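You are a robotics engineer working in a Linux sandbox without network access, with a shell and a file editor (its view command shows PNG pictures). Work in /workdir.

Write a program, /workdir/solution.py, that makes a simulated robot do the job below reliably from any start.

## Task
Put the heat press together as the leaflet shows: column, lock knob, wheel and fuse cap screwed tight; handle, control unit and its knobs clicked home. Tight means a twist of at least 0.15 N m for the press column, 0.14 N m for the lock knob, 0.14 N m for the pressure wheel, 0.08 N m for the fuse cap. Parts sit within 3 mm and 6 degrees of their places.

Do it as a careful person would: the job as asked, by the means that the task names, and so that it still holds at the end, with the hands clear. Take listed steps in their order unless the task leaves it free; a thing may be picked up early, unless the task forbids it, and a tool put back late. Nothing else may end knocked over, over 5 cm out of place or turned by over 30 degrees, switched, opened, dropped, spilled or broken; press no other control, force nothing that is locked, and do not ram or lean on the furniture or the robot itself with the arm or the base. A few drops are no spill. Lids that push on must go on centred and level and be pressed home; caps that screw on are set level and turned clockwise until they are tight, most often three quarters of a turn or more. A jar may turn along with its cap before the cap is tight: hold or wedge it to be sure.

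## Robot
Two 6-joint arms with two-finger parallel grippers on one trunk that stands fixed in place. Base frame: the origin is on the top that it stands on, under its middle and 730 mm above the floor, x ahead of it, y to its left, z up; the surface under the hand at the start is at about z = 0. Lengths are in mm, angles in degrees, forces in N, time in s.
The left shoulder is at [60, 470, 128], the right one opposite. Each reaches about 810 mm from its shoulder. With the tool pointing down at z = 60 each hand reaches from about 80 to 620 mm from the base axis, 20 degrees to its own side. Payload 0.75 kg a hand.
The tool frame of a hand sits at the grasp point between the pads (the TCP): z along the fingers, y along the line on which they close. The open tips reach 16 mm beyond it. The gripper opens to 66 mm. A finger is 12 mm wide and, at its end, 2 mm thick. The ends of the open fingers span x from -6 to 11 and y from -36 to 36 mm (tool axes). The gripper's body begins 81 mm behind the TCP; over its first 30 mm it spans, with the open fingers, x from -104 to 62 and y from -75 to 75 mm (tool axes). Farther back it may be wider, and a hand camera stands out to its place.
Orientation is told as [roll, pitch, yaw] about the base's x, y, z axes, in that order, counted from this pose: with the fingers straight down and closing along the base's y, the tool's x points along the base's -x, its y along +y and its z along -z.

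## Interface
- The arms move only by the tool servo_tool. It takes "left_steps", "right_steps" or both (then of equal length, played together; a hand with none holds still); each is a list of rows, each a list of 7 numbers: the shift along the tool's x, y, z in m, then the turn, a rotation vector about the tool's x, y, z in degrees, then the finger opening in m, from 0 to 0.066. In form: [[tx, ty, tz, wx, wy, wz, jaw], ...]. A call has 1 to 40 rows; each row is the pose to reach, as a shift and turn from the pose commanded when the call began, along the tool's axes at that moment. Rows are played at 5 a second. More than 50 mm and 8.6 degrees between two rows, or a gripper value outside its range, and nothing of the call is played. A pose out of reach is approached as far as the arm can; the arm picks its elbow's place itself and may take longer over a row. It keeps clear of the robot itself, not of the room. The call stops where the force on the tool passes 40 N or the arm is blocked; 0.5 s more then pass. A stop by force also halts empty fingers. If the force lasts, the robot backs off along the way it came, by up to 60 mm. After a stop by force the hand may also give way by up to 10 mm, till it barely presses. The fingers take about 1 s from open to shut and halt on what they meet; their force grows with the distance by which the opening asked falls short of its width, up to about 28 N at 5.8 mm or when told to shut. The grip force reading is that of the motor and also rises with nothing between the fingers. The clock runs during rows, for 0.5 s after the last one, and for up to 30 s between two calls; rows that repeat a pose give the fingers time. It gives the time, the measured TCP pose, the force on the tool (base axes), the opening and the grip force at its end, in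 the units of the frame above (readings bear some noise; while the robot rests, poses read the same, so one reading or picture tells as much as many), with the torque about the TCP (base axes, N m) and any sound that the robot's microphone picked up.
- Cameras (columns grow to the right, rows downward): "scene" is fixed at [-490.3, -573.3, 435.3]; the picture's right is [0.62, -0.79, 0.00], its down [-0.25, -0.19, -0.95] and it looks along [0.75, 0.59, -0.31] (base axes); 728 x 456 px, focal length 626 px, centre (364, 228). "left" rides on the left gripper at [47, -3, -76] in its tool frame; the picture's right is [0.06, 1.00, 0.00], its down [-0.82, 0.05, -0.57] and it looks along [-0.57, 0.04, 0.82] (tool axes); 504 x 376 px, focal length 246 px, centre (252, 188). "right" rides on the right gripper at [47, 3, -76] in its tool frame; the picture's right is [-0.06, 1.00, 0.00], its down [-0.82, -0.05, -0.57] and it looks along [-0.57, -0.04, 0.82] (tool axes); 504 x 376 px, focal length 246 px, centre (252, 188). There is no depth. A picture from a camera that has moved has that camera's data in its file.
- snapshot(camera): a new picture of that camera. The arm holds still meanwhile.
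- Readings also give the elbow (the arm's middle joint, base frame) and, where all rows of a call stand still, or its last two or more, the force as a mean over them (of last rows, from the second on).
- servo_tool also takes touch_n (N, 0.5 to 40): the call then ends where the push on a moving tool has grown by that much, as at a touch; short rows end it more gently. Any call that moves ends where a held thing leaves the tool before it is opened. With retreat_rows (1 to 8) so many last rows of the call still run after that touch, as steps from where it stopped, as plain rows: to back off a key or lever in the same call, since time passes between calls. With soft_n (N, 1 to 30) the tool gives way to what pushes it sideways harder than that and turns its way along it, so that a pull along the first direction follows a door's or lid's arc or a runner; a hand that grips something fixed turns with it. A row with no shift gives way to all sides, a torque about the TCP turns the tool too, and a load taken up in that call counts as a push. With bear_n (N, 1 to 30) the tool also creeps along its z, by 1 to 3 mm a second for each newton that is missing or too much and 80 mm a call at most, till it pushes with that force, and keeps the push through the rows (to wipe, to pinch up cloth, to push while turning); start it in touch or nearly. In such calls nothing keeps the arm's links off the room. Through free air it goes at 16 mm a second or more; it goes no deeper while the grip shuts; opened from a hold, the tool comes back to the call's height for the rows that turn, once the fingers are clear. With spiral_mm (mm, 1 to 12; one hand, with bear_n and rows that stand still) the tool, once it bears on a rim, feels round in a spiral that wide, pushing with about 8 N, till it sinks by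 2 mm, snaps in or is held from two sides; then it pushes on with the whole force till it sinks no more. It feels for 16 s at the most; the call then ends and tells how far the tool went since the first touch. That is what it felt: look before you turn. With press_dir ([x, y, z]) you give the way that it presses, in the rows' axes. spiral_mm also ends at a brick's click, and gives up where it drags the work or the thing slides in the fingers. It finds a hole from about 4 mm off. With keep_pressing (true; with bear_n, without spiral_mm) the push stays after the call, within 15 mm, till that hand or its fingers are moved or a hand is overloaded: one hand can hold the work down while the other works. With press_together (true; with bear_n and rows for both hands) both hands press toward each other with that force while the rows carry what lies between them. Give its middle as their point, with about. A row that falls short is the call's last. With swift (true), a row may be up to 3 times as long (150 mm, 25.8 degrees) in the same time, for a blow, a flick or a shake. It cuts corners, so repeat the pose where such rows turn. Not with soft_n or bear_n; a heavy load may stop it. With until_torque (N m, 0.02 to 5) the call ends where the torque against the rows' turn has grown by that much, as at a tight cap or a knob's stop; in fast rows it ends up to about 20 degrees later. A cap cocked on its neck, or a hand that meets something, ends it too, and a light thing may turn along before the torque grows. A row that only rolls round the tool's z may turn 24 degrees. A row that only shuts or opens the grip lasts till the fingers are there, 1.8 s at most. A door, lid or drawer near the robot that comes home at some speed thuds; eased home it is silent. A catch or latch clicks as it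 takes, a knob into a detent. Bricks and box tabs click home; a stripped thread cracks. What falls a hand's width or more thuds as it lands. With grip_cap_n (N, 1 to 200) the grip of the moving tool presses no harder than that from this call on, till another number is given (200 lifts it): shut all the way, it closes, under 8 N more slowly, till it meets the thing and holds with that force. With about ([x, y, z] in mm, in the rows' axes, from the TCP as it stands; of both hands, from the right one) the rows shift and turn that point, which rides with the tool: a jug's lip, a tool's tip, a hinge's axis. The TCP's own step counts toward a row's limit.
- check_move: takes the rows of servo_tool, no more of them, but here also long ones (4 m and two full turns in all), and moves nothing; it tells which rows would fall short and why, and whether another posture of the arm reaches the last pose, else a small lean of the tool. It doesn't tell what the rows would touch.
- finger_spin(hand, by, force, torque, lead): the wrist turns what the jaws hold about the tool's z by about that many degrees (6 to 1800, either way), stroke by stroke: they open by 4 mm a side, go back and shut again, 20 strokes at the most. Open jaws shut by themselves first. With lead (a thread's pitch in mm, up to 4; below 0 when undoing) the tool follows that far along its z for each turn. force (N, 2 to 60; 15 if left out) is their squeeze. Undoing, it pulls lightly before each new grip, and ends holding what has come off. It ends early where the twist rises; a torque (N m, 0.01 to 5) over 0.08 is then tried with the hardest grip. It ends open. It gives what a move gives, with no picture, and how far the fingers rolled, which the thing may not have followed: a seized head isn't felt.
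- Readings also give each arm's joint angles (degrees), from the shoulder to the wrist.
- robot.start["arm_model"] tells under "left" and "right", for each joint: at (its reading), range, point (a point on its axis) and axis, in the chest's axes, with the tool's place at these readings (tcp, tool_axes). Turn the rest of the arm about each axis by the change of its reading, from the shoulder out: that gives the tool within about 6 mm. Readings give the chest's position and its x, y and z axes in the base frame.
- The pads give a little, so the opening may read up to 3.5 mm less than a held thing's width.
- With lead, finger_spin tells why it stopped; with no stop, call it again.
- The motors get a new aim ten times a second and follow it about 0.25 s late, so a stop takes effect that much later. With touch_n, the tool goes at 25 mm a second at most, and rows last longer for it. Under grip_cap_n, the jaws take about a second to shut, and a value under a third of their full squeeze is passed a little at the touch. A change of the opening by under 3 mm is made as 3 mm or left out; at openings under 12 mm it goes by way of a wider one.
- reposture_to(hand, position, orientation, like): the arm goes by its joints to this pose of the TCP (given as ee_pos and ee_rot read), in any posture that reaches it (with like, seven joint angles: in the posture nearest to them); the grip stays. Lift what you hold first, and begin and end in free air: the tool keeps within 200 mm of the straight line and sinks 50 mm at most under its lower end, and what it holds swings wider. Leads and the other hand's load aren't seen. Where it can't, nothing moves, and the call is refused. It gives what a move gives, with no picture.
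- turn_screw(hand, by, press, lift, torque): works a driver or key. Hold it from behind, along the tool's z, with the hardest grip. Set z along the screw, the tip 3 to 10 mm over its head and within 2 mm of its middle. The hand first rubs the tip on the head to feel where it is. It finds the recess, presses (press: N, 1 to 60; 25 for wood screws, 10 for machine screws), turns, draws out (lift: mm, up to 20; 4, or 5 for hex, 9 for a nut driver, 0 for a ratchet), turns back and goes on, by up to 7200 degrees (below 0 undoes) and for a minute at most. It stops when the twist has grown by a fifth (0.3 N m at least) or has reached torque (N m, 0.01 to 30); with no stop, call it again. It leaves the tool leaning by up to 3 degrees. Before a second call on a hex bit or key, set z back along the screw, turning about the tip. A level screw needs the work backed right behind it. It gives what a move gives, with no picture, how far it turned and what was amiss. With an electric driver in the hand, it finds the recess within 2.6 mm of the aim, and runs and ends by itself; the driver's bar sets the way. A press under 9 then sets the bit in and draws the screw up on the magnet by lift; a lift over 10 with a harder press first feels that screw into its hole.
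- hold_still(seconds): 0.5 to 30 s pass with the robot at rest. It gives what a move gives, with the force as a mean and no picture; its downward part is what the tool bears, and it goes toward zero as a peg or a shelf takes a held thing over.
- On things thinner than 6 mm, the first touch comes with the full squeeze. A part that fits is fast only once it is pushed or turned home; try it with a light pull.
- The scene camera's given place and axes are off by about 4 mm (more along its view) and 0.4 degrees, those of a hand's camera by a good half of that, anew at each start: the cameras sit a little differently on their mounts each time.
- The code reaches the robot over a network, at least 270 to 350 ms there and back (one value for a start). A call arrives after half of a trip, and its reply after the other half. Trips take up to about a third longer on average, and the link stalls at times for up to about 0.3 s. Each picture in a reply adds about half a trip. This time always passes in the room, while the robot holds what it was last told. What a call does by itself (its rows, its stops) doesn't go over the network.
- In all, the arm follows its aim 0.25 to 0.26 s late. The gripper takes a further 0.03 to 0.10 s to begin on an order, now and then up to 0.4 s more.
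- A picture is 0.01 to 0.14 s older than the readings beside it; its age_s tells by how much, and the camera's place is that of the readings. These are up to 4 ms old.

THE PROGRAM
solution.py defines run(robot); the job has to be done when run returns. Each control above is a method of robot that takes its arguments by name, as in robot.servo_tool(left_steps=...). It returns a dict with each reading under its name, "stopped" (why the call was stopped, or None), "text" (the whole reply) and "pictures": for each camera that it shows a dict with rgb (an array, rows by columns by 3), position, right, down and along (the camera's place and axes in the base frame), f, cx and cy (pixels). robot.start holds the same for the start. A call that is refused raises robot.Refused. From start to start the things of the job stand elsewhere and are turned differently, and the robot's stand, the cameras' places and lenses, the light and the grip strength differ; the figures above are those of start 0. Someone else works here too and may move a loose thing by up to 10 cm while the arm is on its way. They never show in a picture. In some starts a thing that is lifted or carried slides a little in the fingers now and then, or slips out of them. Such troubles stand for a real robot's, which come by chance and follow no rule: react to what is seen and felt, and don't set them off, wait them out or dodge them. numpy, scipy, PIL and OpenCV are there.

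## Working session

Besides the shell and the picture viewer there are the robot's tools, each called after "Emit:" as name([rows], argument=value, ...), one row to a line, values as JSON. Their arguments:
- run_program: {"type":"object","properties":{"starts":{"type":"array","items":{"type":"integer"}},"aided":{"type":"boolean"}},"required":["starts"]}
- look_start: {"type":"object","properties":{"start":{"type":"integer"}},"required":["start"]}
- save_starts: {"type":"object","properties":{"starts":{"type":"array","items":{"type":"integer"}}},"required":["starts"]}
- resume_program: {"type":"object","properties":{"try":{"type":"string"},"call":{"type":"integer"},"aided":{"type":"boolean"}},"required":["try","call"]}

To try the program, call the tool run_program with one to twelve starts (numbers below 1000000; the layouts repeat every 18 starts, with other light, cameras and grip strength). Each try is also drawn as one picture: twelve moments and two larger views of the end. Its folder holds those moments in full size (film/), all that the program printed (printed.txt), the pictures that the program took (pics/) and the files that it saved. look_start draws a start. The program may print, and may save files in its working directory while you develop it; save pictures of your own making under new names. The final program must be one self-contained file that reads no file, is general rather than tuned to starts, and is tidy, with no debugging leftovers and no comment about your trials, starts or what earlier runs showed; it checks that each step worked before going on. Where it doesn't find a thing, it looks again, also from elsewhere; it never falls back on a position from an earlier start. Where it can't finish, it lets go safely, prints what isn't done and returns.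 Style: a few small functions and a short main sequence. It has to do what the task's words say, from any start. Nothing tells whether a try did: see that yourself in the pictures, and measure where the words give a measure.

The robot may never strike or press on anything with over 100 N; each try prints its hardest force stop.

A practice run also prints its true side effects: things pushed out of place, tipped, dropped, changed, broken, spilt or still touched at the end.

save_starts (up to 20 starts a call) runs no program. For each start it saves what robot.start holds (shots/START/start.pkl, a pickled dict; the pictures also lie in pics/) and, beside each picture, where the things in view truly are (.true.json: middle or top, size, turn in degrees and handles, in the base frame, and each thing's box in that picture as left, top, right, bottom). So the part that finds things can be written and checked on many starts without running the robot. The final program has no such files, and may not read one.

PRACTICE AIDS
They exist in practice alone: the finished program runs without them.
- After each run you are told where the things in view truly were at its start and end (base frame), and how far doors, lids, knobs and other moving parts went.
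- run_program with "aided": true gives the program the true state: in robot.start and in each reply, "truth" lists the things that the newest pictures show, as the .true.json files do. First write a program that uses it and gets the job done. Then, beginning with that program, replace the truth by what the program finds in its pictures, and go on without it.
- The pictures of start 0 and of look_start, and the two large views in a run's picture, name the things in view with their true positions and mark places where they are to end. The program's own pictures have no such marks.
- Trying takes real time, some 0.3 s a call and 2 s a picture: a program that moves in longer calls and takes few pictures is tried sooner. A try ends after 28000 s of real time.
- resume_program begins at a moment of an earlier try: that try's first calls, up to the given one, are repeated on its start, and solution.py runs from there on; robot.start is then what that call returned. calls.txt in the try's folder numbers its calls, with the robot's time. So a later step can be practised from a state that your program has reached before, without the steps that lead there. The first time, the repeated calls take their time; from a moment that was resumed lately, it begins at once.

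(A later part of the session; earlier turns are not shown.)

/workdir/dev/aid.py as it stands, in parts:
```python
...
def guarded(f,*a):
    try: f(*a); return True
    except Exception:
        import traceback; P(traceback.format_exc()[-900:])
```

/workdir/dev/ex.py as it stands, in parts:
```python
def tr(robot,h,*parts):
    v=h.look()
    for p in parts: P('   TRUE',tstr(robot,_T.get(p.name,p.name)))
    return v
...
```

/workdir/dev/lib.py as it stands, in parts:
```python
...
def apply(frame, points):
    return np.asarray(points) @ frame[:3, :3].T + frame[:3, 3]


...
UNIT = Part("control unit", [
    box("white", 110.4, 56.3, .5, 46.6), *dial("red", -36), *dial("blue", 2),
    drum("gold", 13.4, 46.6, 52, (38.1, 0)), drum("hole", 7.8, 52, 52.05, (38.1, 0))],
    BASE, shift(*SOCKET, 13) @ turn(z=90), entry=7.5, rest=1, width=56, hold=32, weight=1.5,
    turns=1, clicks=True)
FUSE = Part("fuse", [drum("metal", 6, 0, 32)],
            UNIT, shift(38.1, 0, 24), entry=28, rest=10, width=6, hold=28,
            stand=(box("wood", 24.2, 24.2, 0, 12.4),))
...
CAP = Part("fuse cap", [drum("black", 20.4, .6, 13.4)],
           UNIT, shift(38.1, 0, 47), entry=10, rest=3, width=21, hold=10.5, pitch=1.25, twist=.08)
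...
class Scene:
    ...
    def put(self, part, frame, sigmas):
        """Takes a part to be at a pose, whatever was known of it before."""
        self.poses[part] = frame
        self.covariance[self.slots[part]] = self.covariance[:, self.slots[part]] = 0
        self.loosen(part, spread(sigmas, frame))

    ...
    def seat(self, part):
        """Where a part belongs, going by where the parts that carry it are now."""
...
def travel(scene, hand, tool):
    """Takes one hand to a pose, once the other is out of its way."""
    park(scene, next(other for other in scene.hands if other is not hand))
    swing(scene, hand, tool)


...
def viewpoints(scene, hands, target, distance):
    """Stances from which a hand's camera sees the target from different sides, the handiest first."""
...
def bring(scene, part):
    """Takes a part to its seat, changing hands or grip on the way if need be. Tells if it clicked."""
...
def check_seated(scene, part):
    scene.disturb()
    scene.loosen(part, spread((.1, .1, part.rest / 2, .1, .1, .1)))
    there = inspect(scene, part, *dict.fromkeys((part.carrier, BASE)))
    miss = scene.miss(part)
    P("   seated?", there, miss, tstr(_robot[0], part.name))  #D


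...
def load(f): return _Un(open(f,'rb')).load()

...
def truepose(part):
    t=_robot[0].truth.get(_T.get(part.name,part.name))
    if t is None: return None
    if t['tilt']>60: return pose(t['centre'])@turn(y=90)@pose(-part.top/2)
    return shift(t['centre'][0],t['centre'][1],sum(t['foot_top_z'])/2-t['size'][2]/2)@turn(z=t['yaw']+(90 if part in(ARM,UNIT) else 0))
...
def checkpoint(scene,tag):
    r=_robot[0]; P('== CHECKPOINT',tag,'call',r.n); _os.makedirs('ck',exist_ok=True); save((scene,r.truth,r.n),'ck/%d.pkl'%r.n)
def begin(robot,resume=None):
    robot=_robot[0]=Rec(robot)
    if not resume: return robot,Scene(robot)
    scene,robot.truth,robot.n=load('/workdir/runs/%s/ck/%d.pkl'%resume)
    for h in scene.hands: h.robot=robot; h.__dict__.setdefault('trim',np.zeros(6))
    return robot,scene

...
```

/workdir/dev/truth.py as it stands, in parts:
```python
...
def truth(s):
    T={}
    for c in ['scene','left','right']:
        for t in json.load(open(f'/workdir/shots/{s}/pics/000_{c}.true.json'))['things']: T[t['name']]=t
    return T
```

```bash
cd /workdir && cat src/h_work.py src/j_main.py; cat dev/hooks.py dev/aid.py dev/ex.py dev/e9.py dev/mk.sh dev/ed.py
```

```text
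# ---------------------------------------------------------------- taking and leaving parts

def sight_load(scene, hand, view):
    """Measures how the held part sits in the fingers, where it may have slid or swung."""
    part, others = hand.load, scene.placed() + scene.fixtures

    def attempt(swing_angle, sigmas):
        grasp = pose(PAD_POINT) @ turn(y=swing_angle) @ pose(-PAD_POINT) @ hand.grasp
        lever = np.array([to_twist(inverse(grasp) @ pose(PAD_POINT) @ from_twist(step)
                                   @ pose(-PAD_POINT) @ grasp) for step in np.eye(6)]).T
        return fit(view, part.shape, view.tool @ grasp, lever @ spread(sigmas) @ lever.T, others)

    if abs(hand.width - part.width) > 4:
        raise Trouble(f"the {part.name} is not between the fingers")
    result = attempt(0, (.2, .5, .15, .7, 1.5, .5))
    slid = max((attempt(angle, (3, .5, 3, 1, 4, 1)) for angle in (0, -12, 12)[:3 - 2 * result.good]),
               key=lambda each: each.quality)
    if min(slid.count, result.count) > 14 and slid.quality > result.quality + .12 + 4 / slid.count:
        P("   SLID", result.quality, slid.quality)  #D
        result = slid
    seen(scene, view, part, view.tool @ hand.grasp, result, "load")  #D
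    if result.good:
        hand.grasp = inverse(view.tool) @ result.pose


def take_hold(scene, part, plan):
    """Closes the fingers on a part, after a last look at where it is."""
    hand, to_tool = plan.hand, inverse(scene.poses[part]) @ plan.source @ inverse(plan.grasp)
    hand.jaw = part.opening
    travel(scene, hand, shift(z=headroom(part, plan.source)) @ scene.poses[part] @ to_tool)
    if not scene.sight(hand.look(), part):
        raise Trouble(f"the {part.name} is not where it was")
    tool = scene.poses[part] @ to_tool
    hand.hover(tool, min(headroom(part, plan.source) - 15, 20), PAD_POINT, .8)
    hand.dip((hand.tool - tool)[2, 3])
    scene.sight(hand.look(), part)
    P("   at grasp", to_twist(inverse(scene.poses[part] @ to_tool) @ hand.tool))  #D
    if (hand.tool - tool)[2, 3] > 3.5:
        raise Trouble(f"the fingers do not get down round the {part.name}")
    hand.set_jaw(0, grip_cap_n=part.squeeze)
    P("   width", hand.width)  #D
    if abs(hand.width - part.width) > 4:
        raise Trouble(f"the fingers missed the {part.name}")
    return inverse(hand.tool) @ scene.poses[part] @ to_tool @ plan.grasp


def pick(scene, part, plan):
    hand = plan.hand
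    hand.grasp, hand.load = take_hold(scene, part, plan), part
    if part in scene.in_stand:
        scene.fixtures.append((part.stand, scene.poses[part]))
        scene.in_stand.remove(part)
    del scene.poses[part]
    sight_load(scene, hand, hand.look())
    hand.line(shift(z=30) @ hand.tool, pace=8)
    sight_load(scene, hand, hand.look())


def lower(hand, goal, start):
    """Lowers the load to a pose from a height above it, and tells how far above it stuck."""
    def height():
        return (hand.tool @ hand.grasp - goal)[2, 3]

    hand.hover(shift(z=start) @ goal @ inverse(hand.grasp), 6, hand.grasp[:3, 3], .35)
    wanted, slack = max(start - 6, -4), 3
    hand.dip(height() - wanted)
    while height() < wanted + slack and wanted > -4:
        wanted, slack = max(wanted - 8, -4), 5
        hand.line(shift(z=wanted) @ goal @ inverse(hand.grasp), pace=3)
    return height()


def insert(scene, hand, goal):
    """Puts the load on its carrier, feeling round the sighted place till it goes down."""
    part, start = hand.load, hand.load.entry - hand.load.rest
    from_seat = inverse(scene.seat(part)) @ goal
    travel(scene, hand, shift(z=start + 18) @ goal @ inverse(hand.grasp))
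    for attempt in range(20):
        view = hand.look()
        sight_load(scene, hand, view)
        for guide in (BASE, COLUMN, HEAD) if part is ARM else dict.fromkeys((BASE, part.carrier)):
            scene.sight(view, guide)
        aside = pose(rotation(137.5 * attempt * UP)[0] * .55 * attempt ** .5)
        start = lower(hand, aside @ scene.seat(part) @ from_seat, start)
        P("   peck", attempt, "stuck at %.1f" % start, (hand.tool @ hand.grasp - scene.seat(part))[:3, 3], hand.force)  #D
        if start < 2:
            return
        hand.dip(-6)
    raise Trouble(f"the {part.name} does not go into its place")


def set_down(scene, hand, goal):
    travel(scene, hand, shift(z=25) @ goal @ inverse(hand.grasp))
    sight_load(scene, hand, hand.look())
    lower(hand, goal, 0)


def let_go(scene, hand, part):
    """Opens the fingers and takes them up clear of the part."""
    if hand.load:
        scene.put(part, hand.tool @ hand.grasp, (1, 1, 1.5, 1, 1, .1 if part.turns > 4 else 1))
    hand.load = None
    hand.set_jaw(part.opening)
    hand.line(shift(z=headroom(part, scene.poses[part])) @ hand.tool, pace=15)


# ---------------------------------------------------------------- fastening

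PUSHES = range(4, 34, 4)        # N
WRIST_DRAG = .09                # N m of the wrist's own friction in the reading of a twist


def press_home(scene, part):
    """Presses on top of a part with the closed fingertips till it clicks."""
    relief, points = Relief(scene, but=part), hand_points(0)
    top = pose(apply(scene.poses[part], (20, 0, 47) if part is UNIT else part.top))
    tip = np.array([6., 0., 15.])
    tools = [top @ turn(z=angle) @ turn(y=-lean) @ TOOL_DOWN @ pose(-tip)
             for angle, lean in product(range(0, 360, 15), range(0, 50, 10))]
    plan = min(Plan(stance_cost(hand, relief, tool, points, 25), hand, None, tool)
               for hand, tool in product(scene.hands, tools))
    hand, plan.hand.jaw, plan.hand.heard = plan.hand, 0, ""
    travel(scene, hand, shift(z=25) @ plan.source)
    hand.hover(plan.source, 6, tip, .6)
    hand.dip((hand.tool - plan.source)[2, 3] + 4)
    hand.push(tip, PUSHES)
    hand.line(shift(z=25) @ hand.tool)
    if "snap" not in hand.heard:
        raise Trouble(f"the {part.name} does not click home")


def twist_felt(hand, part):
    return -hand.torque @ hand.tool[:3, 2] > part.twist + WRIST_DRAG


def screw_tight(scene, part):
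    """Turns a part clockwise, stroke by stroke, till it resists three times running."""
    hand, grasp, headings = plan_strokes(scene, part)
    P("   strokes", hand.side, angle_between(grasp[:3, 2], -UP).round(), len(headings) * 7)  #D

    def tool(angle):
        return pose(scene.poses[part][:3, 3]) @ turn(z=angle) @ inverse(grasp)

    def turn_to(angles):
        hand.follow([hand.posture(tool(angle)) for angle in angles], rest=1)

    hand.jaw, resisted = part.opening, 0
    travel(scene, hand, shift(z=headroom(part, scene.poses[part])) @ tool(headings[0]))
    hand.hover(tool(headings[0]), 8, PAD_POINT, .8)
    for _ in range(int((part.rest / part.pitch + 3) * 360 / np.ptp(headings)) + 1):
        if abs(above := (hand.tool - tool(headings[0]))[2, 3]) > 1.5:
            hand.dip(above)
        hand.settle(apply(tool(headings[0]), PAD_POINT), PAD_POINT, .6)
        hand.set_jaw(0, grip_cap_n=part.squeeze)
        if abs(hand.width - part.width) > 4:
            raise Trouble(f"the fingers missed the {part.name}")
        ahead = headings[1:]
        while ahead and resisted < 3:
            count = 1 if resisted else 6
            angles, ahead = ahead[:count], ahead[count:]
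            scene.poses[part][2, 3] -= np.clip(scene.miss(part)[2], 0, part.pitch * 7 * len(angles) / 360)
            turn_to(angles)
            resisted = resisted + 1 if twist_felt(hand, part) else 0
            twisting(hand, resisted == 3 or not ahead)  #D
        if resisted == 3:
            return let_go(scene, hand, part)
        hand.set_jaw(part.opening)
        turn_to(headings[-2::-1])
    raise Trouble(f"the {part.name} does not get tight")


def square_head(scene):
    """Swings the arm and the head back over the platen, by the wheel, as often as they are off."""
    for _ in range(4):
        inspect(scene, HEAD, ARM, WHEEL, BASE)
        miss = scene.miss(HEAD)
        P("   head miss", miss)  #D
        if norm(miss[:2]) < 1.5 and abs(miss[5]) < 2.5:
            return
        plan = min(stances(scene, Relief(scene, but=WHEEL), WHEEL, scene.poses[WHEEL]))
        hand, seat = plan.hand, scene.seat(HEAD)
        if plan.cost > BLOCKED:
            break
        take_hold(scene, WHEEL, plan)
        tool = seat @ turn(z=-miss[5]) @ shift(*-miss[:2]) @ inverse(seat) @ hand.tool
        hand.line(tool, pace=1.5)
        hand.settle(apply(tool, PAD_POINT), PAD_POINT, .5)
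        let_go(scene, hand, WHEEL)
        scene.disturb()
    raise Trouble("the heater head does not come square over the platen")


# ---------------------------------------------------------------- the job

def inspect(scene, part, *others):
    """Sights a part from two sides, and the others along with it. Tells whether it is there."""
    target, sightings = apply(scene.poses[part], part.top / 2), 0
    for hand, tool in islice(viewpoints(scene, scene.hands, target, 125 + .6 * norm(part.size)), 4):
        hand.jaw = 66
        travel(scene, hand, tool)
        view = hand.look()
        for other in others[::-1]:
            scene.sight(view, other)
        sightings += scene.sight(view, part)
        if sightings == 2:
            break
    return sightings > 0


def bring(scene, part):
    """Takes a part to its seat, changing hands or grip on the way if need be. Tells if it clicked."""
    for _ in range(4):
        find(scene, part)
        plan, final = plan_move(scene, part)
        hand = plan.hand
        P("#####", part.name, hand.side, "cost %.0f lean %.0f" % (plan.cost, angle_between(plan.grasp[:3, 2], -UP)), final or plan.goal[:3, 3])  #D
        pick(scene, part, plan)
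        hand.heard = ""
        (insert if final else set_down)(scene, hand, plan.goal)
        if final and part.clicks:
            hand.push(hand.grasp[:3, 3], PUSHES)
        let_go(scene, hand, part)
        if final:
            return "snap" in hand.heard
    raise Trouble(f"no grip brings the {part.name} to its place")


def check_seated(scene, part):
    scene.disturb()
    scene.loosen(part, spread((.1, .1, part.rest / 2, .1, .1, .1)))
    there = inspect(scene, part, *dict.fromkeys((part.carrier, BASE)))
    miss = scene.miss(part)
    P("   seated?", there, miss, tstr(_robot[0], part.name))  #D


def install(scene, part):
    clicked = bring(scene, part)
    scene.fitted.append(part)
    check_seated(scene, part)
    if part.clicks and not clicked:
        press_home(scene, part)
        check_seated(scene, part)
    if part.twist:
        screw_tight(scene, part)
        check_seated(scene, part)
    if part in (LOCK, GRIP):
        square_head(scene)
    checkpoint(scene, part.name)  #D


# ======== dev hooks (not part of the final program)
import pickle as _pk, time as _time, os as _os
np.set_printoptions(suppress=True,linewidth=220,precision=2)
_out=None
def P(*a):
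    global _out
    if _out is None: _out=open('out.txt','w')
    print(*a,file=_out,flush=True)
class Rec:
    def __init__(s,r): s._r=r; s.start=r.start; s.Refused=r.Refused; s.n=0; s.log=[('start',{},r.start)]; s.truth={t['name']:t for t in r.start.get('truth') or []}
    def __getattr__(s,k):
        f=getattr(s._r,k)
        def g(**kw):
            s.n+=1
            try: d=f(**kw)
            except s.Refused as e: P('   REFUSED',s.n,k,str(e)[:300]); raise
            s.log.append((k,kw,d)); s.truth.update({t['name']:t for t in d.get('truth') or []})
            x=[l for l in d['text'].split('\n') if not l.startswith(('right_','left_','chest','left joints','right joints','truth','time_s','taken','stops so far'))]
            if x: P('   [%d %s t=%s]'%(s.n,k,d.get('time_s')),' / '.join(x)[:400])
            return d
        return g
    def __reduce__(s): return (dict,())
    def dump(s): _pk.dump(s.log,open('rec.pkl','wb'))
def tpose(robot,name):
    t=robot.truth[name]; return shift(t['centre'][0],t['centre'][1],t['foot_top_z'][0])@turn(z=t['yaw'])
def tstr(robot,name):
    t=robot.truth.get(name); return t and '%s %s yaw %s tilt %s z %s'%(name,t['centre'],t['yaw'],t['tilt'],t['foot_top_z'])
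def overlay(view,items,s=2,crop=(0,0,504,260),others=(),text=''):
    im=view.image*(1-.5*(cv2.morphologyEx(view.hidden,cv2.MORPH_GRADIENT,np.ones((2,2)))[...,None]*np.array([-4,1,1])))
    im=cv2.resize(np.clip(im,0,255).astype(np.uint8),None,fx=s,fy=s,interpolation=cv2.INTER_CUBIC); C=inverse(view.camera)
    for i,(shape,T) in enumerate(items):
        o=visible_outline(view,shape,C@T,[(a,C@b) for a,b in list(others)+items[:i]+items[i+1:]])
        if len(o.points)<2: continue
        g,sc=nearest_edges(view,o,1.5)
        for uv,a,b in zip(o.pixels,g,sc): cv2.circle(im,tuple(np.round(((uv+.5)*s-.5)*8).astype(int).tolist()),6,(0,255,0) if b>.25 and abs(a)<1 else (255,0,255),-1,cv2.LINE_AA,3)
    im=im[int(crop[1]*s):int(crop[3]*s),int(crop[0]*s):int(crop[2]*s)].copy()
    if text: cv2.rectangle(im,(0,0),(7*len(text),13),(0,0,0),-1); cv2.putText(im,text,(1,10),0,.38,(255,255,0))
    return im
def sheet(ims,cols=2,out='view/m.png'):
    ims=list(ims)
    while len(ims)%cols: ims.append(ims[0]*0)
    cv2.imwrite(out,np.vstack([np.hstack(ims[i:i+cols]) for i in range(0,len(ims),cols)])[...,::-1])
def _vget(s): d=dict(s.__dict__); d['image']=np.clip(d['image']*.85+.5,0,255).astype(np.uint8); return d
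def _vset(s,d): s.__dict__.update(d); s.image=d['image'].astype(np.float32)/np.float32(.85)
View.__getstate__=_vget; View.__setstate__=_vset
class _Pk(_pk.Pickler):
    def persistent_id(s,o): return o.__name__ if isinstance(o,type) and globals().get(o.__name__) is o and o.__module__==View.__module__ else None
class _Un(_pk.Unpickler):
    def persistent_load(s,n): return globals()[n]
def save(o,f): _Pk(open(f,'wb')).dump(o)
def load(f): return _Un(open(f,'rb')).load()

_T={'base':'heat press base'}; _shots=[]; _robot=[None]
def truepose(part):
    t=_robot[0].truth.get(_T.get(part.name,part.name))
    if t is None: return None
    if t['tilt']>60: return pose(t['centre'])@turn(y=90)@pose(-part.top/2)
    return shift(t['centre'][0],t['centre'][1],sum(t['foot_top_z'])/2-t['size'][2]/2)@turn(z=t['yaw']+(90 if part in(ARM,UNIT) else 0))
def pstr(T): return '(%.1f %.1f %.1f) yaw %.1f tilt %.1f'%(*T[:3,3],heading(T[:3,0]),angle_between(T[:3,2],UP))
def seen(scene,view,part,guess,result,what='see'):
    r=_robot[0]; t=r.truth.get(_T.get(part.name,part.name)); T=scene.poses.get(part,result.pose)
    tr=' err %s tilt %s/%.1f'%(np.round(apply(T,(0,0,t['size'][2]/2))-t['centre'],1),t['tilt'],angle_between(T[:3,2],UP)) if t else ''
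    P(' %d %s %s q%.2f n%d d%s%s'%(r.n,what,part.name,result.quality,result.count,np.round(to_twist(inverse(guess)@result.pose),1),tr))
    _os.makedirs('o',exist_ok=True)
    cv2.imwrite('o/%04d_%s_%s.jpg'%(r.n,what,part.name.split()[-1]),overlay(view,[(scene.shape(part),result.pose)],1.5,(0,0,504,300),text='%d %s %s %.2f'%(r.n,what,part.name,result.quality))[...,::-1])
def _pid(s,o):
    if isinstance(o,Part): return 'part:'+o.name
    return o.__name__ if isinstance(o,type) and globals().get(o.__name__) is o and o.__module__==View.__module__ else None
_Pk.persistent_id=_pid
_Un.persistent_load=lambda s,n: next(p for p in PARTS if p.name==n[5:]) if n.startswith('part:') else globals()[n]
def checkpoint(scene,tag):
    r=_robot[0]; P('== CHECKPOINT',tag,'call',r.n); _os.makedirs('ck',exist_ok=True); save((scene,r.truth,r.n),'ck/%d.pkl'%r.n)
def begin(robot,resume=None):
    robot=_robot[0]=Rec(robot)
    if not resume: return robot,Scene(robot)
    scene,robot.truth,robot.n=load('/workdir/runs/%s/ck/%d.pkl'%resume)
    for h in scene.hands: h.robot=robot; h.__dict__.setdefault('trim',np.zeros(6))
    return robot,scene

def played(h,rows):
    with open('plays.txt','a') as f: print(_robot[0].n,SIGN[h.side],PARTS.index(h.load) if h.load else 0,*np.round(np.r_[rows[max(len(rows)-5,0)],rows[-1],h.q,h.force,h.torque],3),file=f)
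_ms=[]
def settling(miss,k,tol):
    if k==0: _ms.clear()
    _ms.append('%.1f'%norm(miss))
    if norm(miss)<tol and k>0 or k==7: P('   settle',*_ms)
_tw=[]
def twisting(h,end):
    _tw.append('%.2f/%.1f'%(-h.torque@h.tool[:3,2],abs(h.command[5]-h.q[5])))
    if end: P('   %d twist'%_robot[0].n,*_tw,'w',h.width); _tw.clear()
def toolpose(p,yaw,tilt=0,roll=0,spin=0): return pose(p)@turn(z=yaw)@turn(y=-tilt)@turn(x=roll)@turn(z=spin)@TOOL_DOWN
def viewpose(h,target,dist,spin,tilt=0,roll=0,off=17):
    T=toolpose(target,heading(np.array(target)-SHOULDER[h.side]),tilt,roll,spin)
    return T@pose(-(np.array([47,0,-76])+dist*np.array([-np.sin(off*RAD),0,np.cos(off*RAD)])))
def from_truth(scene):
    tr=scene.hands[0].robot.truth
    for p in PARTS:
        T=truepose(p)
        if T is not None and p not in scene.poses:
            scene.put(p,T,(.5,.5,.3,.1,.1,.5) if p is BASE else (3,3,.3,.2,.2,2))
            if p.stand: scene.in_stand.add(p)
    scene.fixtures=[([box('pale',1200,100,0,900,(300,-790))],np.eye(4))]
    for n in ('platen tray','control tray'):
        if n in tr: t=tr[n]; scene.fixtures.append(([box('pale',260,320,0,5),*rim('pale',260,320,5,5,t['size'][2])],shift(*t['centre'][:2])@turn(z=t['yaw'])))
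    t=tr.get('heat press leaflet')
    if t: scene.fixtures.append(([box('pale',193-k*24,420,0,(k+1)*33.2) for k in range(8)],shift(*t['centre'][:2])))
def startup(scene):
    from_truth(scene)
    for h in scene.hands: h.take_command(); park(scene,h)
    for h in scene.hands:
        n=0
        for dist,spin,tilt,roll in ((300,0,15,0),(270,-70,10,15),(250,-140,15,-10),(260,0,30,-20),(270,70,5,-15),(250,140,15,15)):
            for extra in range(0,50,5):
                T=viewpose(h,scene.poses[BASE][:3,3]+[0,0,15],dist,spin,tilt+extra,roll)
                if comfortable(h.posture(T)) and T[2,3]>120 and T[0,3]<410: break
            else: continue
            travel(scene,h,T); v=h.look(); from_truth(scene)
            if n<2: P('fingers',scene.sight_fingers(v))
            n+=1; scene.sight(v,BASE)
            if n<3: scene.loosen(h,np.diag((ERROR_SIGMAS*.15*(np.arange(18)<12))**2))
        P(h.errors)
    checkpoint(scene,'calibrated')
def find(scene,part):
    r=_robot[0]; t=r.truth.get(part.name)
    if part not in scene.poses: from_truth(scene)
    for k in range(3):
        if t['tilt']<60 and k==0 and inspect(scene,part): return
        P('   AIDED FIND',tstr(r,part.name)); c=np.array(t['centre']); scene.put(part,truepose(part),(2,2,.5,1,1,2))
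        h,T=next(viewpoints(scene,scene.hands,c,170)); h.jaw=66; travel(scene,h,T); v=h.look(); t=r.truth.get(part.name)
        if t['tilt']>60:
            b=max((fit(v,part.shape,pose(t['centre'])@turn(z=a)@turn(y=t['tilt'])@pose(-part.top/2),spread((2,2,2,8,1,.1))) for a in range(0,360,20)),key=lambda f:f.quality)
            scene.put(part,b.pose,(1,1,.5,1,1,3))
        if inspect(scene,part): return
    raise Trouble('not found')
def guarded(f,*a):
    try: f(*a); return True
    except Exception:
        import traceback; P(traceback.format_exc()[-900:])
def tr(robot,h,*parts):
    v=h.look()
    for p in parts: P('   TRUE',tstr(robot,_T.get(p.name,p.name)))
    return v
def above(scene,part,plan,h,height):
    spin=inverse(scene.poses[part.carrier]@part.seat)@plan.goal; spin=turn(z=round(heading(spin[:3,0])/15)*15)
    goal=lambda z=0: shift(z=z)@scene.poses[part.carrier]@part.seat@spin
    travel(scene,h,goal(height)@inverse(h.grasp))
    v=h.look(); sight_load(scene,h,v,(.1,.2,.1,.5,1.5,.5)); scene.sight(v,BASE)
    return goal
def state(h,goal,tag=''): P('  ',tag,'part-goal',to_twist(inverse(goal())@h.tool@h.grasp),'F',h.force,'w',h.width)
def run(robot):
    robot,scene=begin(robot,('021_start6',687))
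    scene.fitted=[BASE]+LEAFLET_ORDER[:10]+[UNIT]
    FUSE.rest=22.5
    def f():
        find(scene,FUSE); plan,_=plan_move(scene,FUSE); h=plan.hand; pick(scene,FUSE,plan); insert(scene,h,plan.goal); tr(robot,h,FUSE); checkpoint(scene,'mouth')
        h.set_jaw(9); tr(robot,h,FUSE); let_go(scene,h,FUSE); tr(robot,h,FUSE)
        scene.put(FUSE,truepose(FUSE),(.5,.5,.5,1,1,1)); scene.fitted.append(FUSE)
        guarded(press_home,scene,FUSE); tr(robot,h,FUSE); scene.put(FUSE,truepose(FUSE),(.5,.5,.5,1,1,1)); checkpoint(scene,'fuse')
    if guarded(f):
      for part in (TIME_KNOB,HEAT_KNOB,GRIP):
        if not guarded(install,scene,part): break
#!/bin/bash
# usage: dev/mk.sh [dev files...]  -> solution.py = src/* + hooks + files ; always refreshes dev/lib.py (src + hooks)
cd /workdir; cat src/*.py dev/hooks.py > dev/lib.py; cat dev/lib.py "$@" > solution.py; python3 -m py_compile solution.py
import re
def sub(f,*pairs):
    p='/workdir/'+(f if '/' in f else __import__('glob').glob('src/'+f+'_*.py',root_dir='/workdir')[0]); s=open(p).read()
    for a,b in zip(pairs[::2],pairs[1::2]):
        assert a in s,(f,a); s=s.replace(a,b)
    open(p,'w').write(s)
def fn(f,new):
    """replace a def (top level or method) by name"""
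    p='/workdir/'+(f if '/' in f else __import__('glob').glob('src/'+f+'_*.py',root_dir='/workdir')[0]); s=open(p).read()
    new=new.strip('\n'); ind,name=re.match(r'( *)def (\w+)',new).groups()
    m=re.search(r'^%sdef %s\(.*?\n(?=\n*^ {0,%d}\S|\n*\Z)'%(ind,name,len(ind)),s,re.S|re.M); assert m,name
    open(p,'w').write(s[:m.start()]+new+'\n'+s[m.end():])
```

```bash
cd /workdir && ls runs view; ls runs/023_start6 runs/023_start6/ck; tail -30 runs/023_start6/out.txt; python3 -c "
import json
d=json.load(open('shots/6/pics/000_scene.true.json'))
print(type(d))
for t in (d if isinstance(d,list) else d.get('things',d)): print(t)
"
```

```text
runs:
002_start1
003_start0
004_start2
005_start13
006_start12
006_start2
007_start8
008_start13
008_start2
008_start8
009_start8
010_start8
011_start6
012_start6
013_start6
014_start6
015_start6
016_start6
017_start6
018_start6
019_start6
020_start6
021_start6
022_start6
023_start6

view:
m.png
m2.png
sc0.png
sc1.png
sc2.png
runs/023_start6:
calls.txt
ck
film
film.png
o
out.txt
pics
plays.txt
printed.txt
solution.py

runs/023_start6/ck:
720.pkl
742.pkl
784.pkl
814.pkl
884.pkl
 857 see handle grip q0.89 n91 d[ 3.6  0.6  2.6  0.2  0.2 -2.5] err [ 0.2 -1.8 -0.4] tilt 0/1.1
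 859 see base q0.87 n92 d[ 0.1 -0.  -0.4  0.   0.  -0. ] err [ 0.2 -0.5 -0.6] tilt 0/0.1
 859 see handle rod q0.14 n13 d[-1.8  0.2  1.3  0.   0.1  1.7] err [-0.  2. -0.] tilt 0/2.2
 859 see handle grip q0.92 n87 d[ 1.8  2.   4.   0.3 -1.1 -0.6] err [ 0.1 -1.3  0.5] tilt 0/0.5
   seated? True [-2.67 -1.91  0.02 -0.49 -0.19 -0.  ] handle grip [344.0, 152.0, 220.0] yaw -116.0 tilt 0 z [197.0, 243.0]
 861 see base q0.93 n188 d[-0.  -0.4  0.1 -0.   0.  -0. ] err [ 0.1 -0.6 -0.6] tilt 0/0.1
 861 see pressure wheel q0.95 n73 d[-1.1 -9.5  1.2  0.   0.   4.6] err [-0.7 -0.8 -0. ] tilt 0/0.0
 861 see press arm q0.31 n54 d[-0.1  0.3  0.   0.  -0.  -0.2] err [ 0.1 -4.3  1.1] tilt 0/0.4
 861 see heater head q0.82 n139 d[-5.   1.  -0.8  0.2 -0.1 -2. ] err [ 0.4 -2.4  0.9] tilt 0/1.5
 863 see base q0.99 n147 d[-0.1 -0.1 -0.3 -0.  -0.  -0. ] err [ 0.3 -0.6 -0.6] tilt 0/0.1
 863 see pressure wheel q0.92 n72 d[ 0.3 -1.3 -0.3  0.1  0.   0.1] err [-0.3 -0.9 -0.4] tilt 0/0.0
 863 see press arm q0.57 n41 d[-0.2  0.7  0.3  0.2  0.  -0.2] err [ 0.5 -2.1  1.3] tilt 0/0.4
 863 see heater head q0.87 n140 d[ 0.1  0.1 -0.9  0.1  0.  -0.3] err [ 0.3 -2.5  0.8] tilt 0/1.5
   head miss [-1.51 -0.06  1.32 -0.49  1.37 -0.07]
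 865 see pressure wheel q0.93 n104 d[-0.1  0.   0.4  0.  -0.  -0. ] err [-0.3 -0.9 -0.4] tilt 0/0.0
   settle 1.4 1.2 0.6
 870 see pressure wheel q0.90 n130 d[-0.2 -0.2  0.2  0.  -0.   0. ] err [-0.3 -0.9 -0.3] tilt 0/0.0
   at grasp [-0.99  0.22  1.22 -0.67  0.32 -0.23]
   width 44.4
   settle 1.1 1.1 0.7 0.8 0.6 0.7 0.4
 882 see base q0.98 n305 d[-0.3 -0.4  0.2 -0.   0.  -0. ] err [-0.1 -0.3 -0.6] tilt 0/0.1
 882 see pressure wheel q0.92 n71 d[ 0.3 -1.1  0.   0.   0.   0.5] err [-0.3 -0.8 -0.3] tilt 0/0.0
 882 see press arm q0.76 n65 d[-0.1  0.6 -0.6 -0.  -0.1 -0.4] err [-0.5 -2.   1. ] tilt 0/0.4
 882 see heater head q0.95 n154 d[-0.4 -0.2  0.1  0.  -0.   0.1] err [ 0.1 -1.7  0.8] tilt 0/1.4
 884 see base q0.99 n93 d[-0.2 -0.  -0.   0.  -0.  -0. ] err [-0.  -0.4 -0.6] tilt 0/0.1
 884 see pressure wheel q0.97 n71 d[ 0.5 -1.   0.4  0.   0.1  0.1] err [-0.2 -0.8 -0.4] tilt 0/0.0
 884 see press arm q0.90 n76 d[-0.1  0.4  0.2  0.   0.2 -0.3] err [-0.5 -1.9  1.2] tilt 0/0.5
 884 see heater head q0.91 n97 d[-0.6  0.3 -1.4  0.1 -0.  -0.3] err [ 0.2 -1.7  0.7] tilt 0/1.4
   head miss [-1.11  0.08  1.26 -0.42  1.34  0.21]
== CHECKPOINT handle grip call 884
<class 'dict'>
{'name': 'heat press base', 'centre': [330.0, 112.0, 25.0], 'size': [240.0, 210.0, 49.0], 'yaw': -96.0, 'tilt': 0, 'foot_top_z': [0.0, 49.0], 'box': [288, 141, 390, 246]}
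{'name': 'lower platen', 'centre': [265.0, 425.0, 15.0], 'size': [120.0, 56.0, 19.0], 'yaw': 15.0, 'tilt': 0, 'foot_top_z': [5.0, 24.0], 'box': [222, 131, 258, 175]}
{'name': 'silicone pad', 'centre': [320.0, 335.0, 11.0], 'size': [113.0, 49.0, 12.0], 'yaw': -4.0, 'tilt': 0, 'foot_top_z': [5.0, 17.0], 'box': [258, 135, 297, 174]}
{'name': 'heater head', 'centre': [400.0, 442.0, 54.0], 'size': [116.0, 54.0, 97.0], 'yaw': -90.0, 'tilt': 0, 'foot_top_z': [5.0, 102.0], 'box': [243, 110, 285, 133]}
{'name': 'coil spring', 'centre': [50.0, 328.0, 13.0], 'size': [24.0, 24.0, 26.0], 'yaw': 47.0, 'tilt': 0, 'foot_top_z': [0.0, 26.0], 'box': [215, 225, 226, 237]}
{'name': 'spacer tube', 'centre': [109.0, 264.0, 40.0], 'size': [35.0, 35.0, 79.0], 'yaw': 29.0, 'tilt': 0, 'foot_top_z': [0.0, 79.0], 'box': [241, 210, 260, 233]}
{'name': 'press arm', 'centre': [475.0, 417.0, 18.0], 'size': [40.0, 150.0, 26.0], 'yaw': 0.0, 'tilt': 0, 'foot_top_z': [5.0, 31.0], 'box': [292, 96, 310, 117]}
{'name': 'press column', 'centre': [465.0, 298.0, 73.0], 'size': [24.0, 24.0, 132.0], 'yaw': -90.0, 'tilt': 0, 'foot_top_z': [7.0, 139.0], 'box': [311, 98, 322, 126]}
{'name': 'lock knob', 'centre': [52.0, -92.0, 12.0], 'size': [32.0, 32.0, 23.0], 'yaw': -155.0, 'tilt': 0, 'foot_top_z': [0.0, 23.0], 'box': [344, 309, 357, 322]}
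{'name': 'pressure wheel', 'centre': [264.0, -93.0, 17.0], 'size': [46.0, 46.0, 23.0], 'yaw': 34.0, 'tilt': 2, 'foot_top_z': [4.0, 29.0], 'box': [387, 240, 405, 258]}
{'name': 'handle rod', 'centre': [460.0, -285.0, 48.0], 'size': [10.0, 10.0, 85.0], 'yaw': -90.0, 'tilt': 0, 'foot_top_z': [5.0, 90.0], 'box': [494, 217, 503, 229]}
{'name': 'handle grip', 'centre': [124.0, -290.0, 13.0], 'size': [27.0, 27.0, 46.0], 'yaw': -98.0, 'tilt': 88, 'foot_top_z': [-2.0, 27.0], 'box': [422, 325, 442, 344]}
{'name': 'control unit', 'centre': [425.0, -125.0, 34.0], 'size': [56.0, 110.0, 57.0], 'yaw': -90.0, 'tilt': 0, 'foot_top_z': [5.0, 62.0], 'box': [427, 182, 458, 226]}
{'name': 'heat knob', 'centre': [331.0, -108.0, 13.0], 'size': [22.0, 22.0, 16.0], 'yaw': 50.0, 'tilt': 0, 'foot_top_z': [5.0, 21.0], 'box': [409, 228, 417, 237]}
{'name': 'time knob', 'centre': [369.0, -180.0, 13.0], 'size': [22.0, 22.0, 16.0], 'yaw': -19.0, 'tilt': 0, 'foot_top_z': [5.0, 21.0], 'box': [441, 231, 448, 240]}
{'name': 'fuse cap', 'centre': [488.0, -369.0, 7.0], 'size': [21.0, 21.0, 14.0], 'yaw': -140.0, 'tilt': 0, 'foot_top_z': [0.0, 14.0], 'box': [523, 233, 532, 242]}
```

View /workdir/start0/pics/000_scene.png

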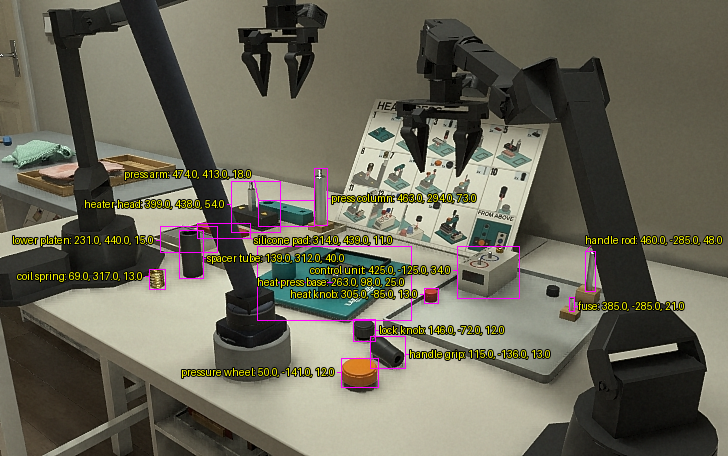

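```bash
cd /workdir && cat > dev/e10.py <<'E'
def run(robot):
    robot,scene=begin(robot,('023_start6',884))
    h=scene.hands[1]
    def look(part):
        hh,T=next(viewpoints(scene,scene.hands,apply(scene.seat(FUSE),(0,0,28)),150)); hh.jaw=66; travel(scene,hh,T); tr(robot,hh,part,UNIT)
    for k in range(3):
        guarded(press_home,scene,FUSE); look(FUSE); z=robot.truth['fuse']['foot_top_z'][0]
        scene.put(FUSE,truepose(FUSE),(.5,.5,.5,1,1,1))
    checkpoint(scene,'fuse')
    def f():
        bring(scene,CAP); scene.fitted.append(CAP); check_seated(scene,CAP); checkpoint(scene,'cap on')
    guarded(f); look(CAP)
E
dev/mk.sh dev/aid.py dev/ex.py dev/e10.py
```

```text
(no output)
```

Emit:
resume_program(try="023_start6", call=884, aided=true)

```text
start 6: the program ran to its end; ended at 2005 s after 91 calls; force stops 0; side effects: none; picture: runs/024_start6/film.png
truly, at the start (base frame, mm): heat press base middle [330.0, 112.0, 25.0], turned -96.0 degrees; lower platen middle [265.0, 425.0, 15.0], turned 15.0 degrees; silicone pad middle [320.0, 335.0, 11.0], turned -4.0 degrees; heater head middle [400.0, 442.0, 54.0], turned -90.0 degrees; coil spring middle [50.0, 328.0, 13.0], turned 47.0 degrees; spacer tube middle [109.0, 264.0, 40.0], turned 29.0 degrees; press arm middle [475.0, 417.0, 18.0], turned 0.0 degrees; press column middle [465.0, 298.0, 73.0], turned -90.0 degrees; lock knob middle [52.0, -92.0, 12.0], turned -155.0 degrees; pressure wheel middle [264.0, -93.0, 17.0], turned 34.0 degrees; handle rod middle [460.0, -285.0, 48.0], turned -90.0 degrees; handle grip middle [124.0, -290.0, 13.0], turned -98.0 degrees; control unit middle [425.0, -125.0, 34.0], turned -90.0 degrees; heat knob middle [331.0, -108.0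, 13.0], turned 50.0 degrees; time knob middle [369.0, -180.0, 13.0], turned -19.0 degrees; fuse cap middle [488.0, -369.0, 7.0], turned -140.0 degrees
truly, at the end (base frame, mm): heat press base middle [330.0, 112.0, 25.0], turned -96.0 degrees; lower platen middle [290.0, 157.0, 50.0], turned -96.0 degrees; silicone pad middle [290.0, 156.0, 62.0], turned -95.0 degrees; heater head middle [290.0, 158.0, 117.0], turned -97.0 degrees; coil spring middle [290.0, 158.0, 111.0], turned -68.0 degrees; spacer tube middle [399.0, 145.0, 85.0], turned -37.0 degrees; press arm middle [344.0, 152.0, 137.0], turned -97.0 degrees; press column middle [399.0, 145.0, 99.0], turned -66.0 degrees; lock knob middle [399.0, 145.0, 163.0], turned -79.0 degrees; pressure wheel middle [290.0, 158.0, 162.0], turned -95.0 degrees; handle rod middle [344.0, 152.0, 175.0], turned -170.0 degrees; handle grip middle [344.0, 152.0, 220.0], turned -115.0 degrees; control unit middle [312.0, 36.0, 42.0], turned -96.0 degrees; heat knob middle [276.0, 40.0, 69.0], turned 10.0 degrees; time knob middle [314.0, 36.0, 68.0], turned -8.0 degrees; fuse cap middle [349.0, 32.0, 69.0], turned -137.0 degrees
```

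```bash
cd /workdir && cat runs/024_start6/out.txt | cut -c1-200; ls runs/024_start6/o
```

```text
   settle 1.0 0.7 0.7 0.3
   push 4 [-0.3  0.6 11.8] [ 0.1 -0.1 -0.1]
   push 8 [ 4.2 -4.  14.7] [ 0.    0.21 -3.5 ]
   push 12 [-5.7 10.7  8.7] [-0.49  0.42 -6.11]
Traceback (most recent call last):
  File "solution.py", line 1391, in guarded
    try: f(*a); return True
         ~^^^^
  File "solution.py", line 1134, in press_home
    raise Trouble(f"the {part.name} does not click home")
<run_path>.Trouble: the fuse does not click home

   TRUE fuse [349.0, 32.0, 60.0] yaw -51.0 tilt 1 z [44.0, 76.0]
   TRUE control unit [312.0, 36.0, 42.0] yaw -96.0 tilt 0 z [13.0, 70.0]
   settle 1.6 1.6 0.8 0.5
   push 4 [-5.4  8.5  6.6] [0. 0. 0.]
   push 8 [ 3.7 -4.5 15.5] [-0.2   0.31 -2.1 ]
   push 12 [ 1.3 -0.6 14. ] [-0.2   0.11 -3.5 ]
   push 16 [ 4.8 -6.8 16.1] [-0.99  0.93 -8.01]
Traceback (most recent call last):
  File "solution.py", line 1391, in guarded
    try: f(*a); return True
         ~^^^^
  File "solution.py", line 1134, in press_home
    raise Trouble(f"the {part.name} does not click home")
<run_path>.Trouble: the fuse does not click home

   TRUE fuse [349.0, 32.0, 52.0] yaw -51.0 tilt 0 z [36.0, 68.0]
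   TRUE control unit [312.0, 36.0, 42.0] yaw -96.0 tilt 0 z [13.0, 70.0]
   settle 1.2 0.7 1.1 1.0 0.5
   push 4 [ 5.4 -6.6 15.6] [ 0.1  0.  -0.2]
   push 8 [-6.1  9.5 10.8] [ 0.1 -0.1 -0.2]
   push 12 [ 5.8 -7.9 22.6] [ 0.1  0.  -0.2]
   push 16 [ 4.8 -5.5 24.2] [-0.    0.   -0.19]
   push 20 [ 3.2 -2.4 28.4] [-0.2   0.3  -0.19]
   push 24 [ 3.3 -1.5 28.6] [-0.4   0.8  -0.19]
   push 28 [ 0.6 -0.5 32.4] [-0.4   0.8  -0.19]
   push 32 [-4.2  7.8 30.9] [-0.5   0.8  -0.19]
Traceback (most recent call last):
  File "solution.py", line 1391, in guarded
    try: f(*a); return True
         ~^^^^
  File "solution.py", line 1134, in press_home
    raise Trouble(f"the {part.name} does not click home")
<run_path>.Trouble: the fuse does not click home

   TRUE fuse [349.0, 32.0, 51.0] yaw -51.0 tilt 0 z [35.0, 67.0]
   TRUE control unit [312.0, 36.0, 42.0] yaw -96.0 tilt 0 z [13.0, 70.0]
== CHECKPOINT fuse call 942
 945 see fuse cap q0.93 n41 d[-0.4  0.5 -1.3 -0.   0.   0. ] err [ 0.2 -0.2 -0. ] tilt 0/0.0
 947 see fuse cap q0.77 n43 d[-0.2  0.5 -0.7 -0.1 -0.  -0. ] err [ 0.5 -0.4 -0.1] tilt 0/0.0
##### fuse cap right cost 37 lean 10 True
 949 see fuse cap q0.89 n54 d[-0.2 -0.1 -0.6 -0.   0.  -0. ] err [ 0.6 -0.4 -0.1] tilt 0/0.0
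   settle 0.8 1.1 0.4
 954 see fuse cap q0.80 n68 d[ 0.3  0.2  0.4  0.   0.  -0.1] err [ 0.5 -0.4 -0.1] tilt 0/0.0
   at grasp [ 0.21  0.83  0.91 -0.11  0.18 -0.68]
   width 19.2
 956 load fuse cap q0.90 n38 d[ 0.2  0.4  0.1  0.1 -0.5  0. ] err [ 0.3 -0.9  0.3] tilt 0/0.7
 958 load fuse cap q0.97 n38 d[ 0.1  0.1 -0.   0.  -0.3  0. ] err [ 0.3 -0.4  0.2] tilt 0/0.7
 960 load fuse cap q0.82 n38 d[-0.   0.  -0.   0.   0.1  0. ] err [-1.1 -1.1 -0.5] tilt 1/0.2
 960 see base q0.92 n133 d[ 0.  -0.3  0.3 -0.  -0.1 -0.1] err [-0.2 -0.4 -0.6] tilt 0/0.1
 960 see control unit q0.93 n162 d[ 0.2 -0.2 -0.  -0.  -0.   0.1] err [-0.8 -1.1 -0.4] tilt 0/0.6
   settle 1.1 0.4 0.3
   peck 0 stuck at -1.1 [-0.41 -0.6   1.86] [ 6.1 13.1 -0.2]
 970 see base q0.99 n109 d[-0.  -0.6  0.2  0.  -0.1 -0. ] err [-0.5 -0.4 -0.6] tilt 0/0.1
 970 see control unit q0.96 n185 d[ 0.4 -0.1 -0.1 -0.   0.1  0. ] err [-1.  -1.1 -0.4] tilt 0/0.5
 970 see fuse cap q0.91 n43 d[ 0.7  0.2 -0.5 -0.1  0.   0. ] err [-0.3 -1.7 -0.1] tilt 0/0.3
 973 see base q0.98 n182 d[-0.6  0.4 -0.5 -0.   0.1 -0.1] err [-0.2 -0.4 -0.6] tilt 0/0.1
 973 see control unit q1.00 n222 d[-0.  -0.6  0.1  0.1 -0.   0. ] err [-1.  -1.3 -0.5] tilt 0/0.5
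 973 see fuse cap q0.98 n44 d[ 0.2  0.3 -0.4 -0.1 -0.1  0. ] err [-0.2 -1.7 -0.1] tilt 0/0.3
   seated? True [-0.   -0.1   1.7  -0.21  0.19  0.  ] fuse cap [349.0, 32.0, 69.0] yaw -137.0 tilt 0 z [62.0, 76.0]
== CHECKPOINT cap on call 973
   TRUE fuse cap [349.0, 32.0, 69.0] yaw -137.0 tilt 0 z [62.0, 76.0]
   TRUE control unit [312.0, 36.0, 42.0] yaw -96.0 tilt 0 z [13.0, 70.0]
0945_see_cap.jpg
0947_see_cap.jpg
0949_see_cap.jpg
0954_see_cap.jpg
0956_load_cap.jpg
0958_load_cap.jpg
0960_load_cap.jpg
0960_see_base.jpg
0960_see_unit.jpg
0970_see_base.jpg
0970_see_cap.jpg
0970_see_unit.jpg
0973_see_base.jpg
0973_see_cap.jpg
0973_see_unit.jpg
```

```bash
cd /workdir
cat > dev/e10.py <<'E'
def run(robot):
    robot,scene=begin(robot,('024_start6',973))
    global twisting
    tw=twisting
    def twisting(h,end):
        tw(h,end)
        if end: tr(robot,h,CAP)
    guarded(screw_tight,scene,CAP); check_seated(scene,CAP); checkpoint(scene,'cap tight')
    CAP.twist=.25
    CAP.rest=-2.5
    guarded(screw_tight,scene,CAP); check_seated(scene,CAP)
E
dev/mk.sh dev/aid.py dev/ex.py dev/e10.py
```

```text
(no output)
```

Emit:
resume_program(try="024_start6", call=973, aided=true)

```text
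start 6: the program ran to its end; ended at 2160 s after 68 calls; force stops 0; side effects: none; picture: runs/025_start6/film.png
truly, at the start (base frame, mm): heat press base middle [330.0, 112.0, 25.0], turned -96.0 degrees; lower platen middle [265.0, 425.0, 15.0], turned 15.0 degrees; silicone pad middle [320.0, 335.0, 11.0], turned -4.0 degrees; heater head middle [400.0, 442.0, 54.0], turned -90.0 degrees; coil spring middle [50.0, 328.0, 13.0], turned 47.0 degrees; spacer tube middle [109.0, 264.0, 40.0], turned 29.0 degrees; press arm middle [475.0, 417.0, 18.0], turned 0.0 degrees; press column middle [465.0, 298.0, 73.0], turned -90.0 degrees; lock knob middle [52.0, -92.0, 12.0], turned -155.0 degrees; pressure wheel middle [264.0, -93.0, 17.0], turned 34.0 degrees; handle rod middle [460.0, -285.0, 48.0], turned -90.0 degrees; handle grip middle [124.0, -290.0, 13.0], turned -98.0 degrees; control unit middle [425.0, -125.0, 34.0], turned -90.0 degrees; heat knob middle [331.0, -108.0, 13.0], turned 50.0 degrees; time knob middle [369.0, -180.0, 13.0], turned -19.0 degrees; fuse cap middle [488.0, -369.0, 7.0], turned -140.0 degrees
truly, at the end (base frame, mm): heat press base middle [330.0, 112.0, 25.0], turned -96.0 degrees; lower platen middle [290.0, 157.0, 50.0], turned -96.0 degrees; heater head middle [290.0, 158.0, 117.0], turned -97.0 degrees; spacer tube middle [399.0, 145.0, 85.0], turned -37.0 degrees; press arm middle [344.0, 152.0, 137.0], turned -97.0 degrees; pressure wheel middle [290.0, 158.0, 162.0], turned -95.0 degrees; control unit middle [312.0, 36.0, 42.0], turned -96.0 degrees; heat knob middle [276.0, 40.0, 69.0], turned 10.0 degrees; time knob middle [314.0, 36.0, 68.0], turned -8.0 degrees; fuse cap middle [349.0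, 32.0, 67.0], turned 42.0 degrees; control tray middle [350.0, -200.0, 13.0], turned -90.0 degrees; heat press leaflet middle [615.0, 95.0, 133.0], turned -90.0 degrees; platen tray middle [350.0, 390.0, 10.0], turned -90.0 degrees
```

```bash
cd /workdir && cat runs/025_start6/out.txt | cut -c1-200
```

```text
   strokes left 0.0 112
   settle 0.9 0.9 1.4 0.3
   984 twist 0.06/0.4 0.06/0.2 0.05/0.2 w 18.9
   TRUE fuse cap [349.0, 32.0, 69.0] yaw 119.0 tilt 0 z [62.0, 76.0]
   settle 2.2 1.2 0.9 0.4
Traceback (most recent call last):
  File "solution.py", line 1391, in guarded
    try: f(*a); return True
         ~^^^^
  File "solution.py", line 1161, in screw_tight
    raise Trouble(f"the fingers missed the {part.name}")
<run_path>.Trouble: the fingers missed the fuse cap

 996 see base q0.94 n185 d[-0.   0.3 -0.2  0.  -0.2 -0.3] err [-0.  -0.6 -0.6] tilt 0/0.1
 996 see control unit q0.99 n221 d[ 0.4 -0.2  0.1  0.   0.   0.2] err [-0.8 -1.4 -0.5] tilt 0/0.5
 996 see fuse cap q0.98 n45 d[ 0.1  0.   0.3 -0.  -0.2  0. ] err [-0.  -1.8 -0.2] tilt 0/0.2
 998 see base q0.97 n140 d[-0.  -0.3 -0.1 -0.  -0.1  0. ] err [-0.  -0.7 -0.6] tilt 0/0.1
 998 see control unit q0.93 n194 d[ 0.2 -0.1  0.1 -0.   0.1  0. ] err [-0.8 -1.4 -0.5] tilt 0/0.5
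 998 see fuse cap q0.93 n43 d[ 0.1  0.  -0.3 -0.1 -0.   0. ] err [ 0.  -1.8 -0.3] tilt 0/0.2
   seated? True [ 0.04 -0.04  1.45 -0.18 -0.    0.  ] fuse cap [349.0, 32.0, 69.0] yaw 119.0 tilt 0 z [62.0, 76.0]
== CHECKPOINT cap tight call 998
   strokes left 0.0 154
   settle 2.1 0.4
   settle 1.0 0.5
   1011 twist 0.01/0.2 0.05/0.1 0.05/0.4 0.08/0.3 w 19.2
   TRUE fuse cap [349.0, 32.0, 68.0] yaw -29.0 tilt 0 z [61.0, 75.0]
   settle 1.4 1.0 0.2
   1023 twist 0.03/0.3 0.03/0.1 0.05/0.0 0.03/0.2 w 19.2
   TRUE fuse cap [349.0, 32.0, 68.0] yaw -174.0 tilt 0 z [61.0, 75.0]
   settle 1.7 0.5
   1034 twist 0.03/0.3 0.03/0.5 0.04/0.4 0.04/0.2 w 19.2
   TRUE fuse cap [349.0, 32.0, 67.0] yaw 42.0 tilt 0 z [60.0, 74.0]
Traceback (most recent call last):
  File "solution.py", line 1391, in guarded
    try: f(*a); return True
         ~^^^^
  File "solution.py", line 1174, in screw_tight
    raise Trouble(f"the {part.name} does not get tight")
<run_path>.Trouble: the fuse cap does not get tight

 1039 see base q0.95 n180 d[-0.2 -0.1 -0.   0.  -0.2 -0.2] err [-0.1 -0.5 -0.6] tilt 0/0.1
 1039 see control unit q0.99 n215 d[ 0.3 -0.2  0.2  0.   0.   0.2] err [-0.9 -1.3 -0.5] tilt 0/0.5
 1039 see fuse cap q0.95 n43 d[ 0.1  0.  -0.3  0.1 -0.1  0. ] err [-0.1 -1.8  0.1] tilt 0/0.1
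 1041 see base q0.99 n111 d[-0.1 -0.   0.  -0.  -0.1  0.1] err [-0.1 -0.6 -0.6] tilt 0/0.1
 1041 see control unit q0.93 n193 d[ 0.2 -0.   0.1 -0.   0.1  0.1] err [-0.8 -1.3 -0.5] tilt 0/0.5
 1041 see fuse cap q0.95 n43 d[ 0.1  0.  -0.2 -0.1 -0.   0. ] err [-0.  -1.7 -0.1] tilt 0/0.1
   seated? True [ 0.06 -0.02 -0.29 -0.11 -0.08 -0.  ] fuse cap [349.0, 32.0, 67.0] yaw 42.0 tilt 0 z [60.0, 74.0]
```

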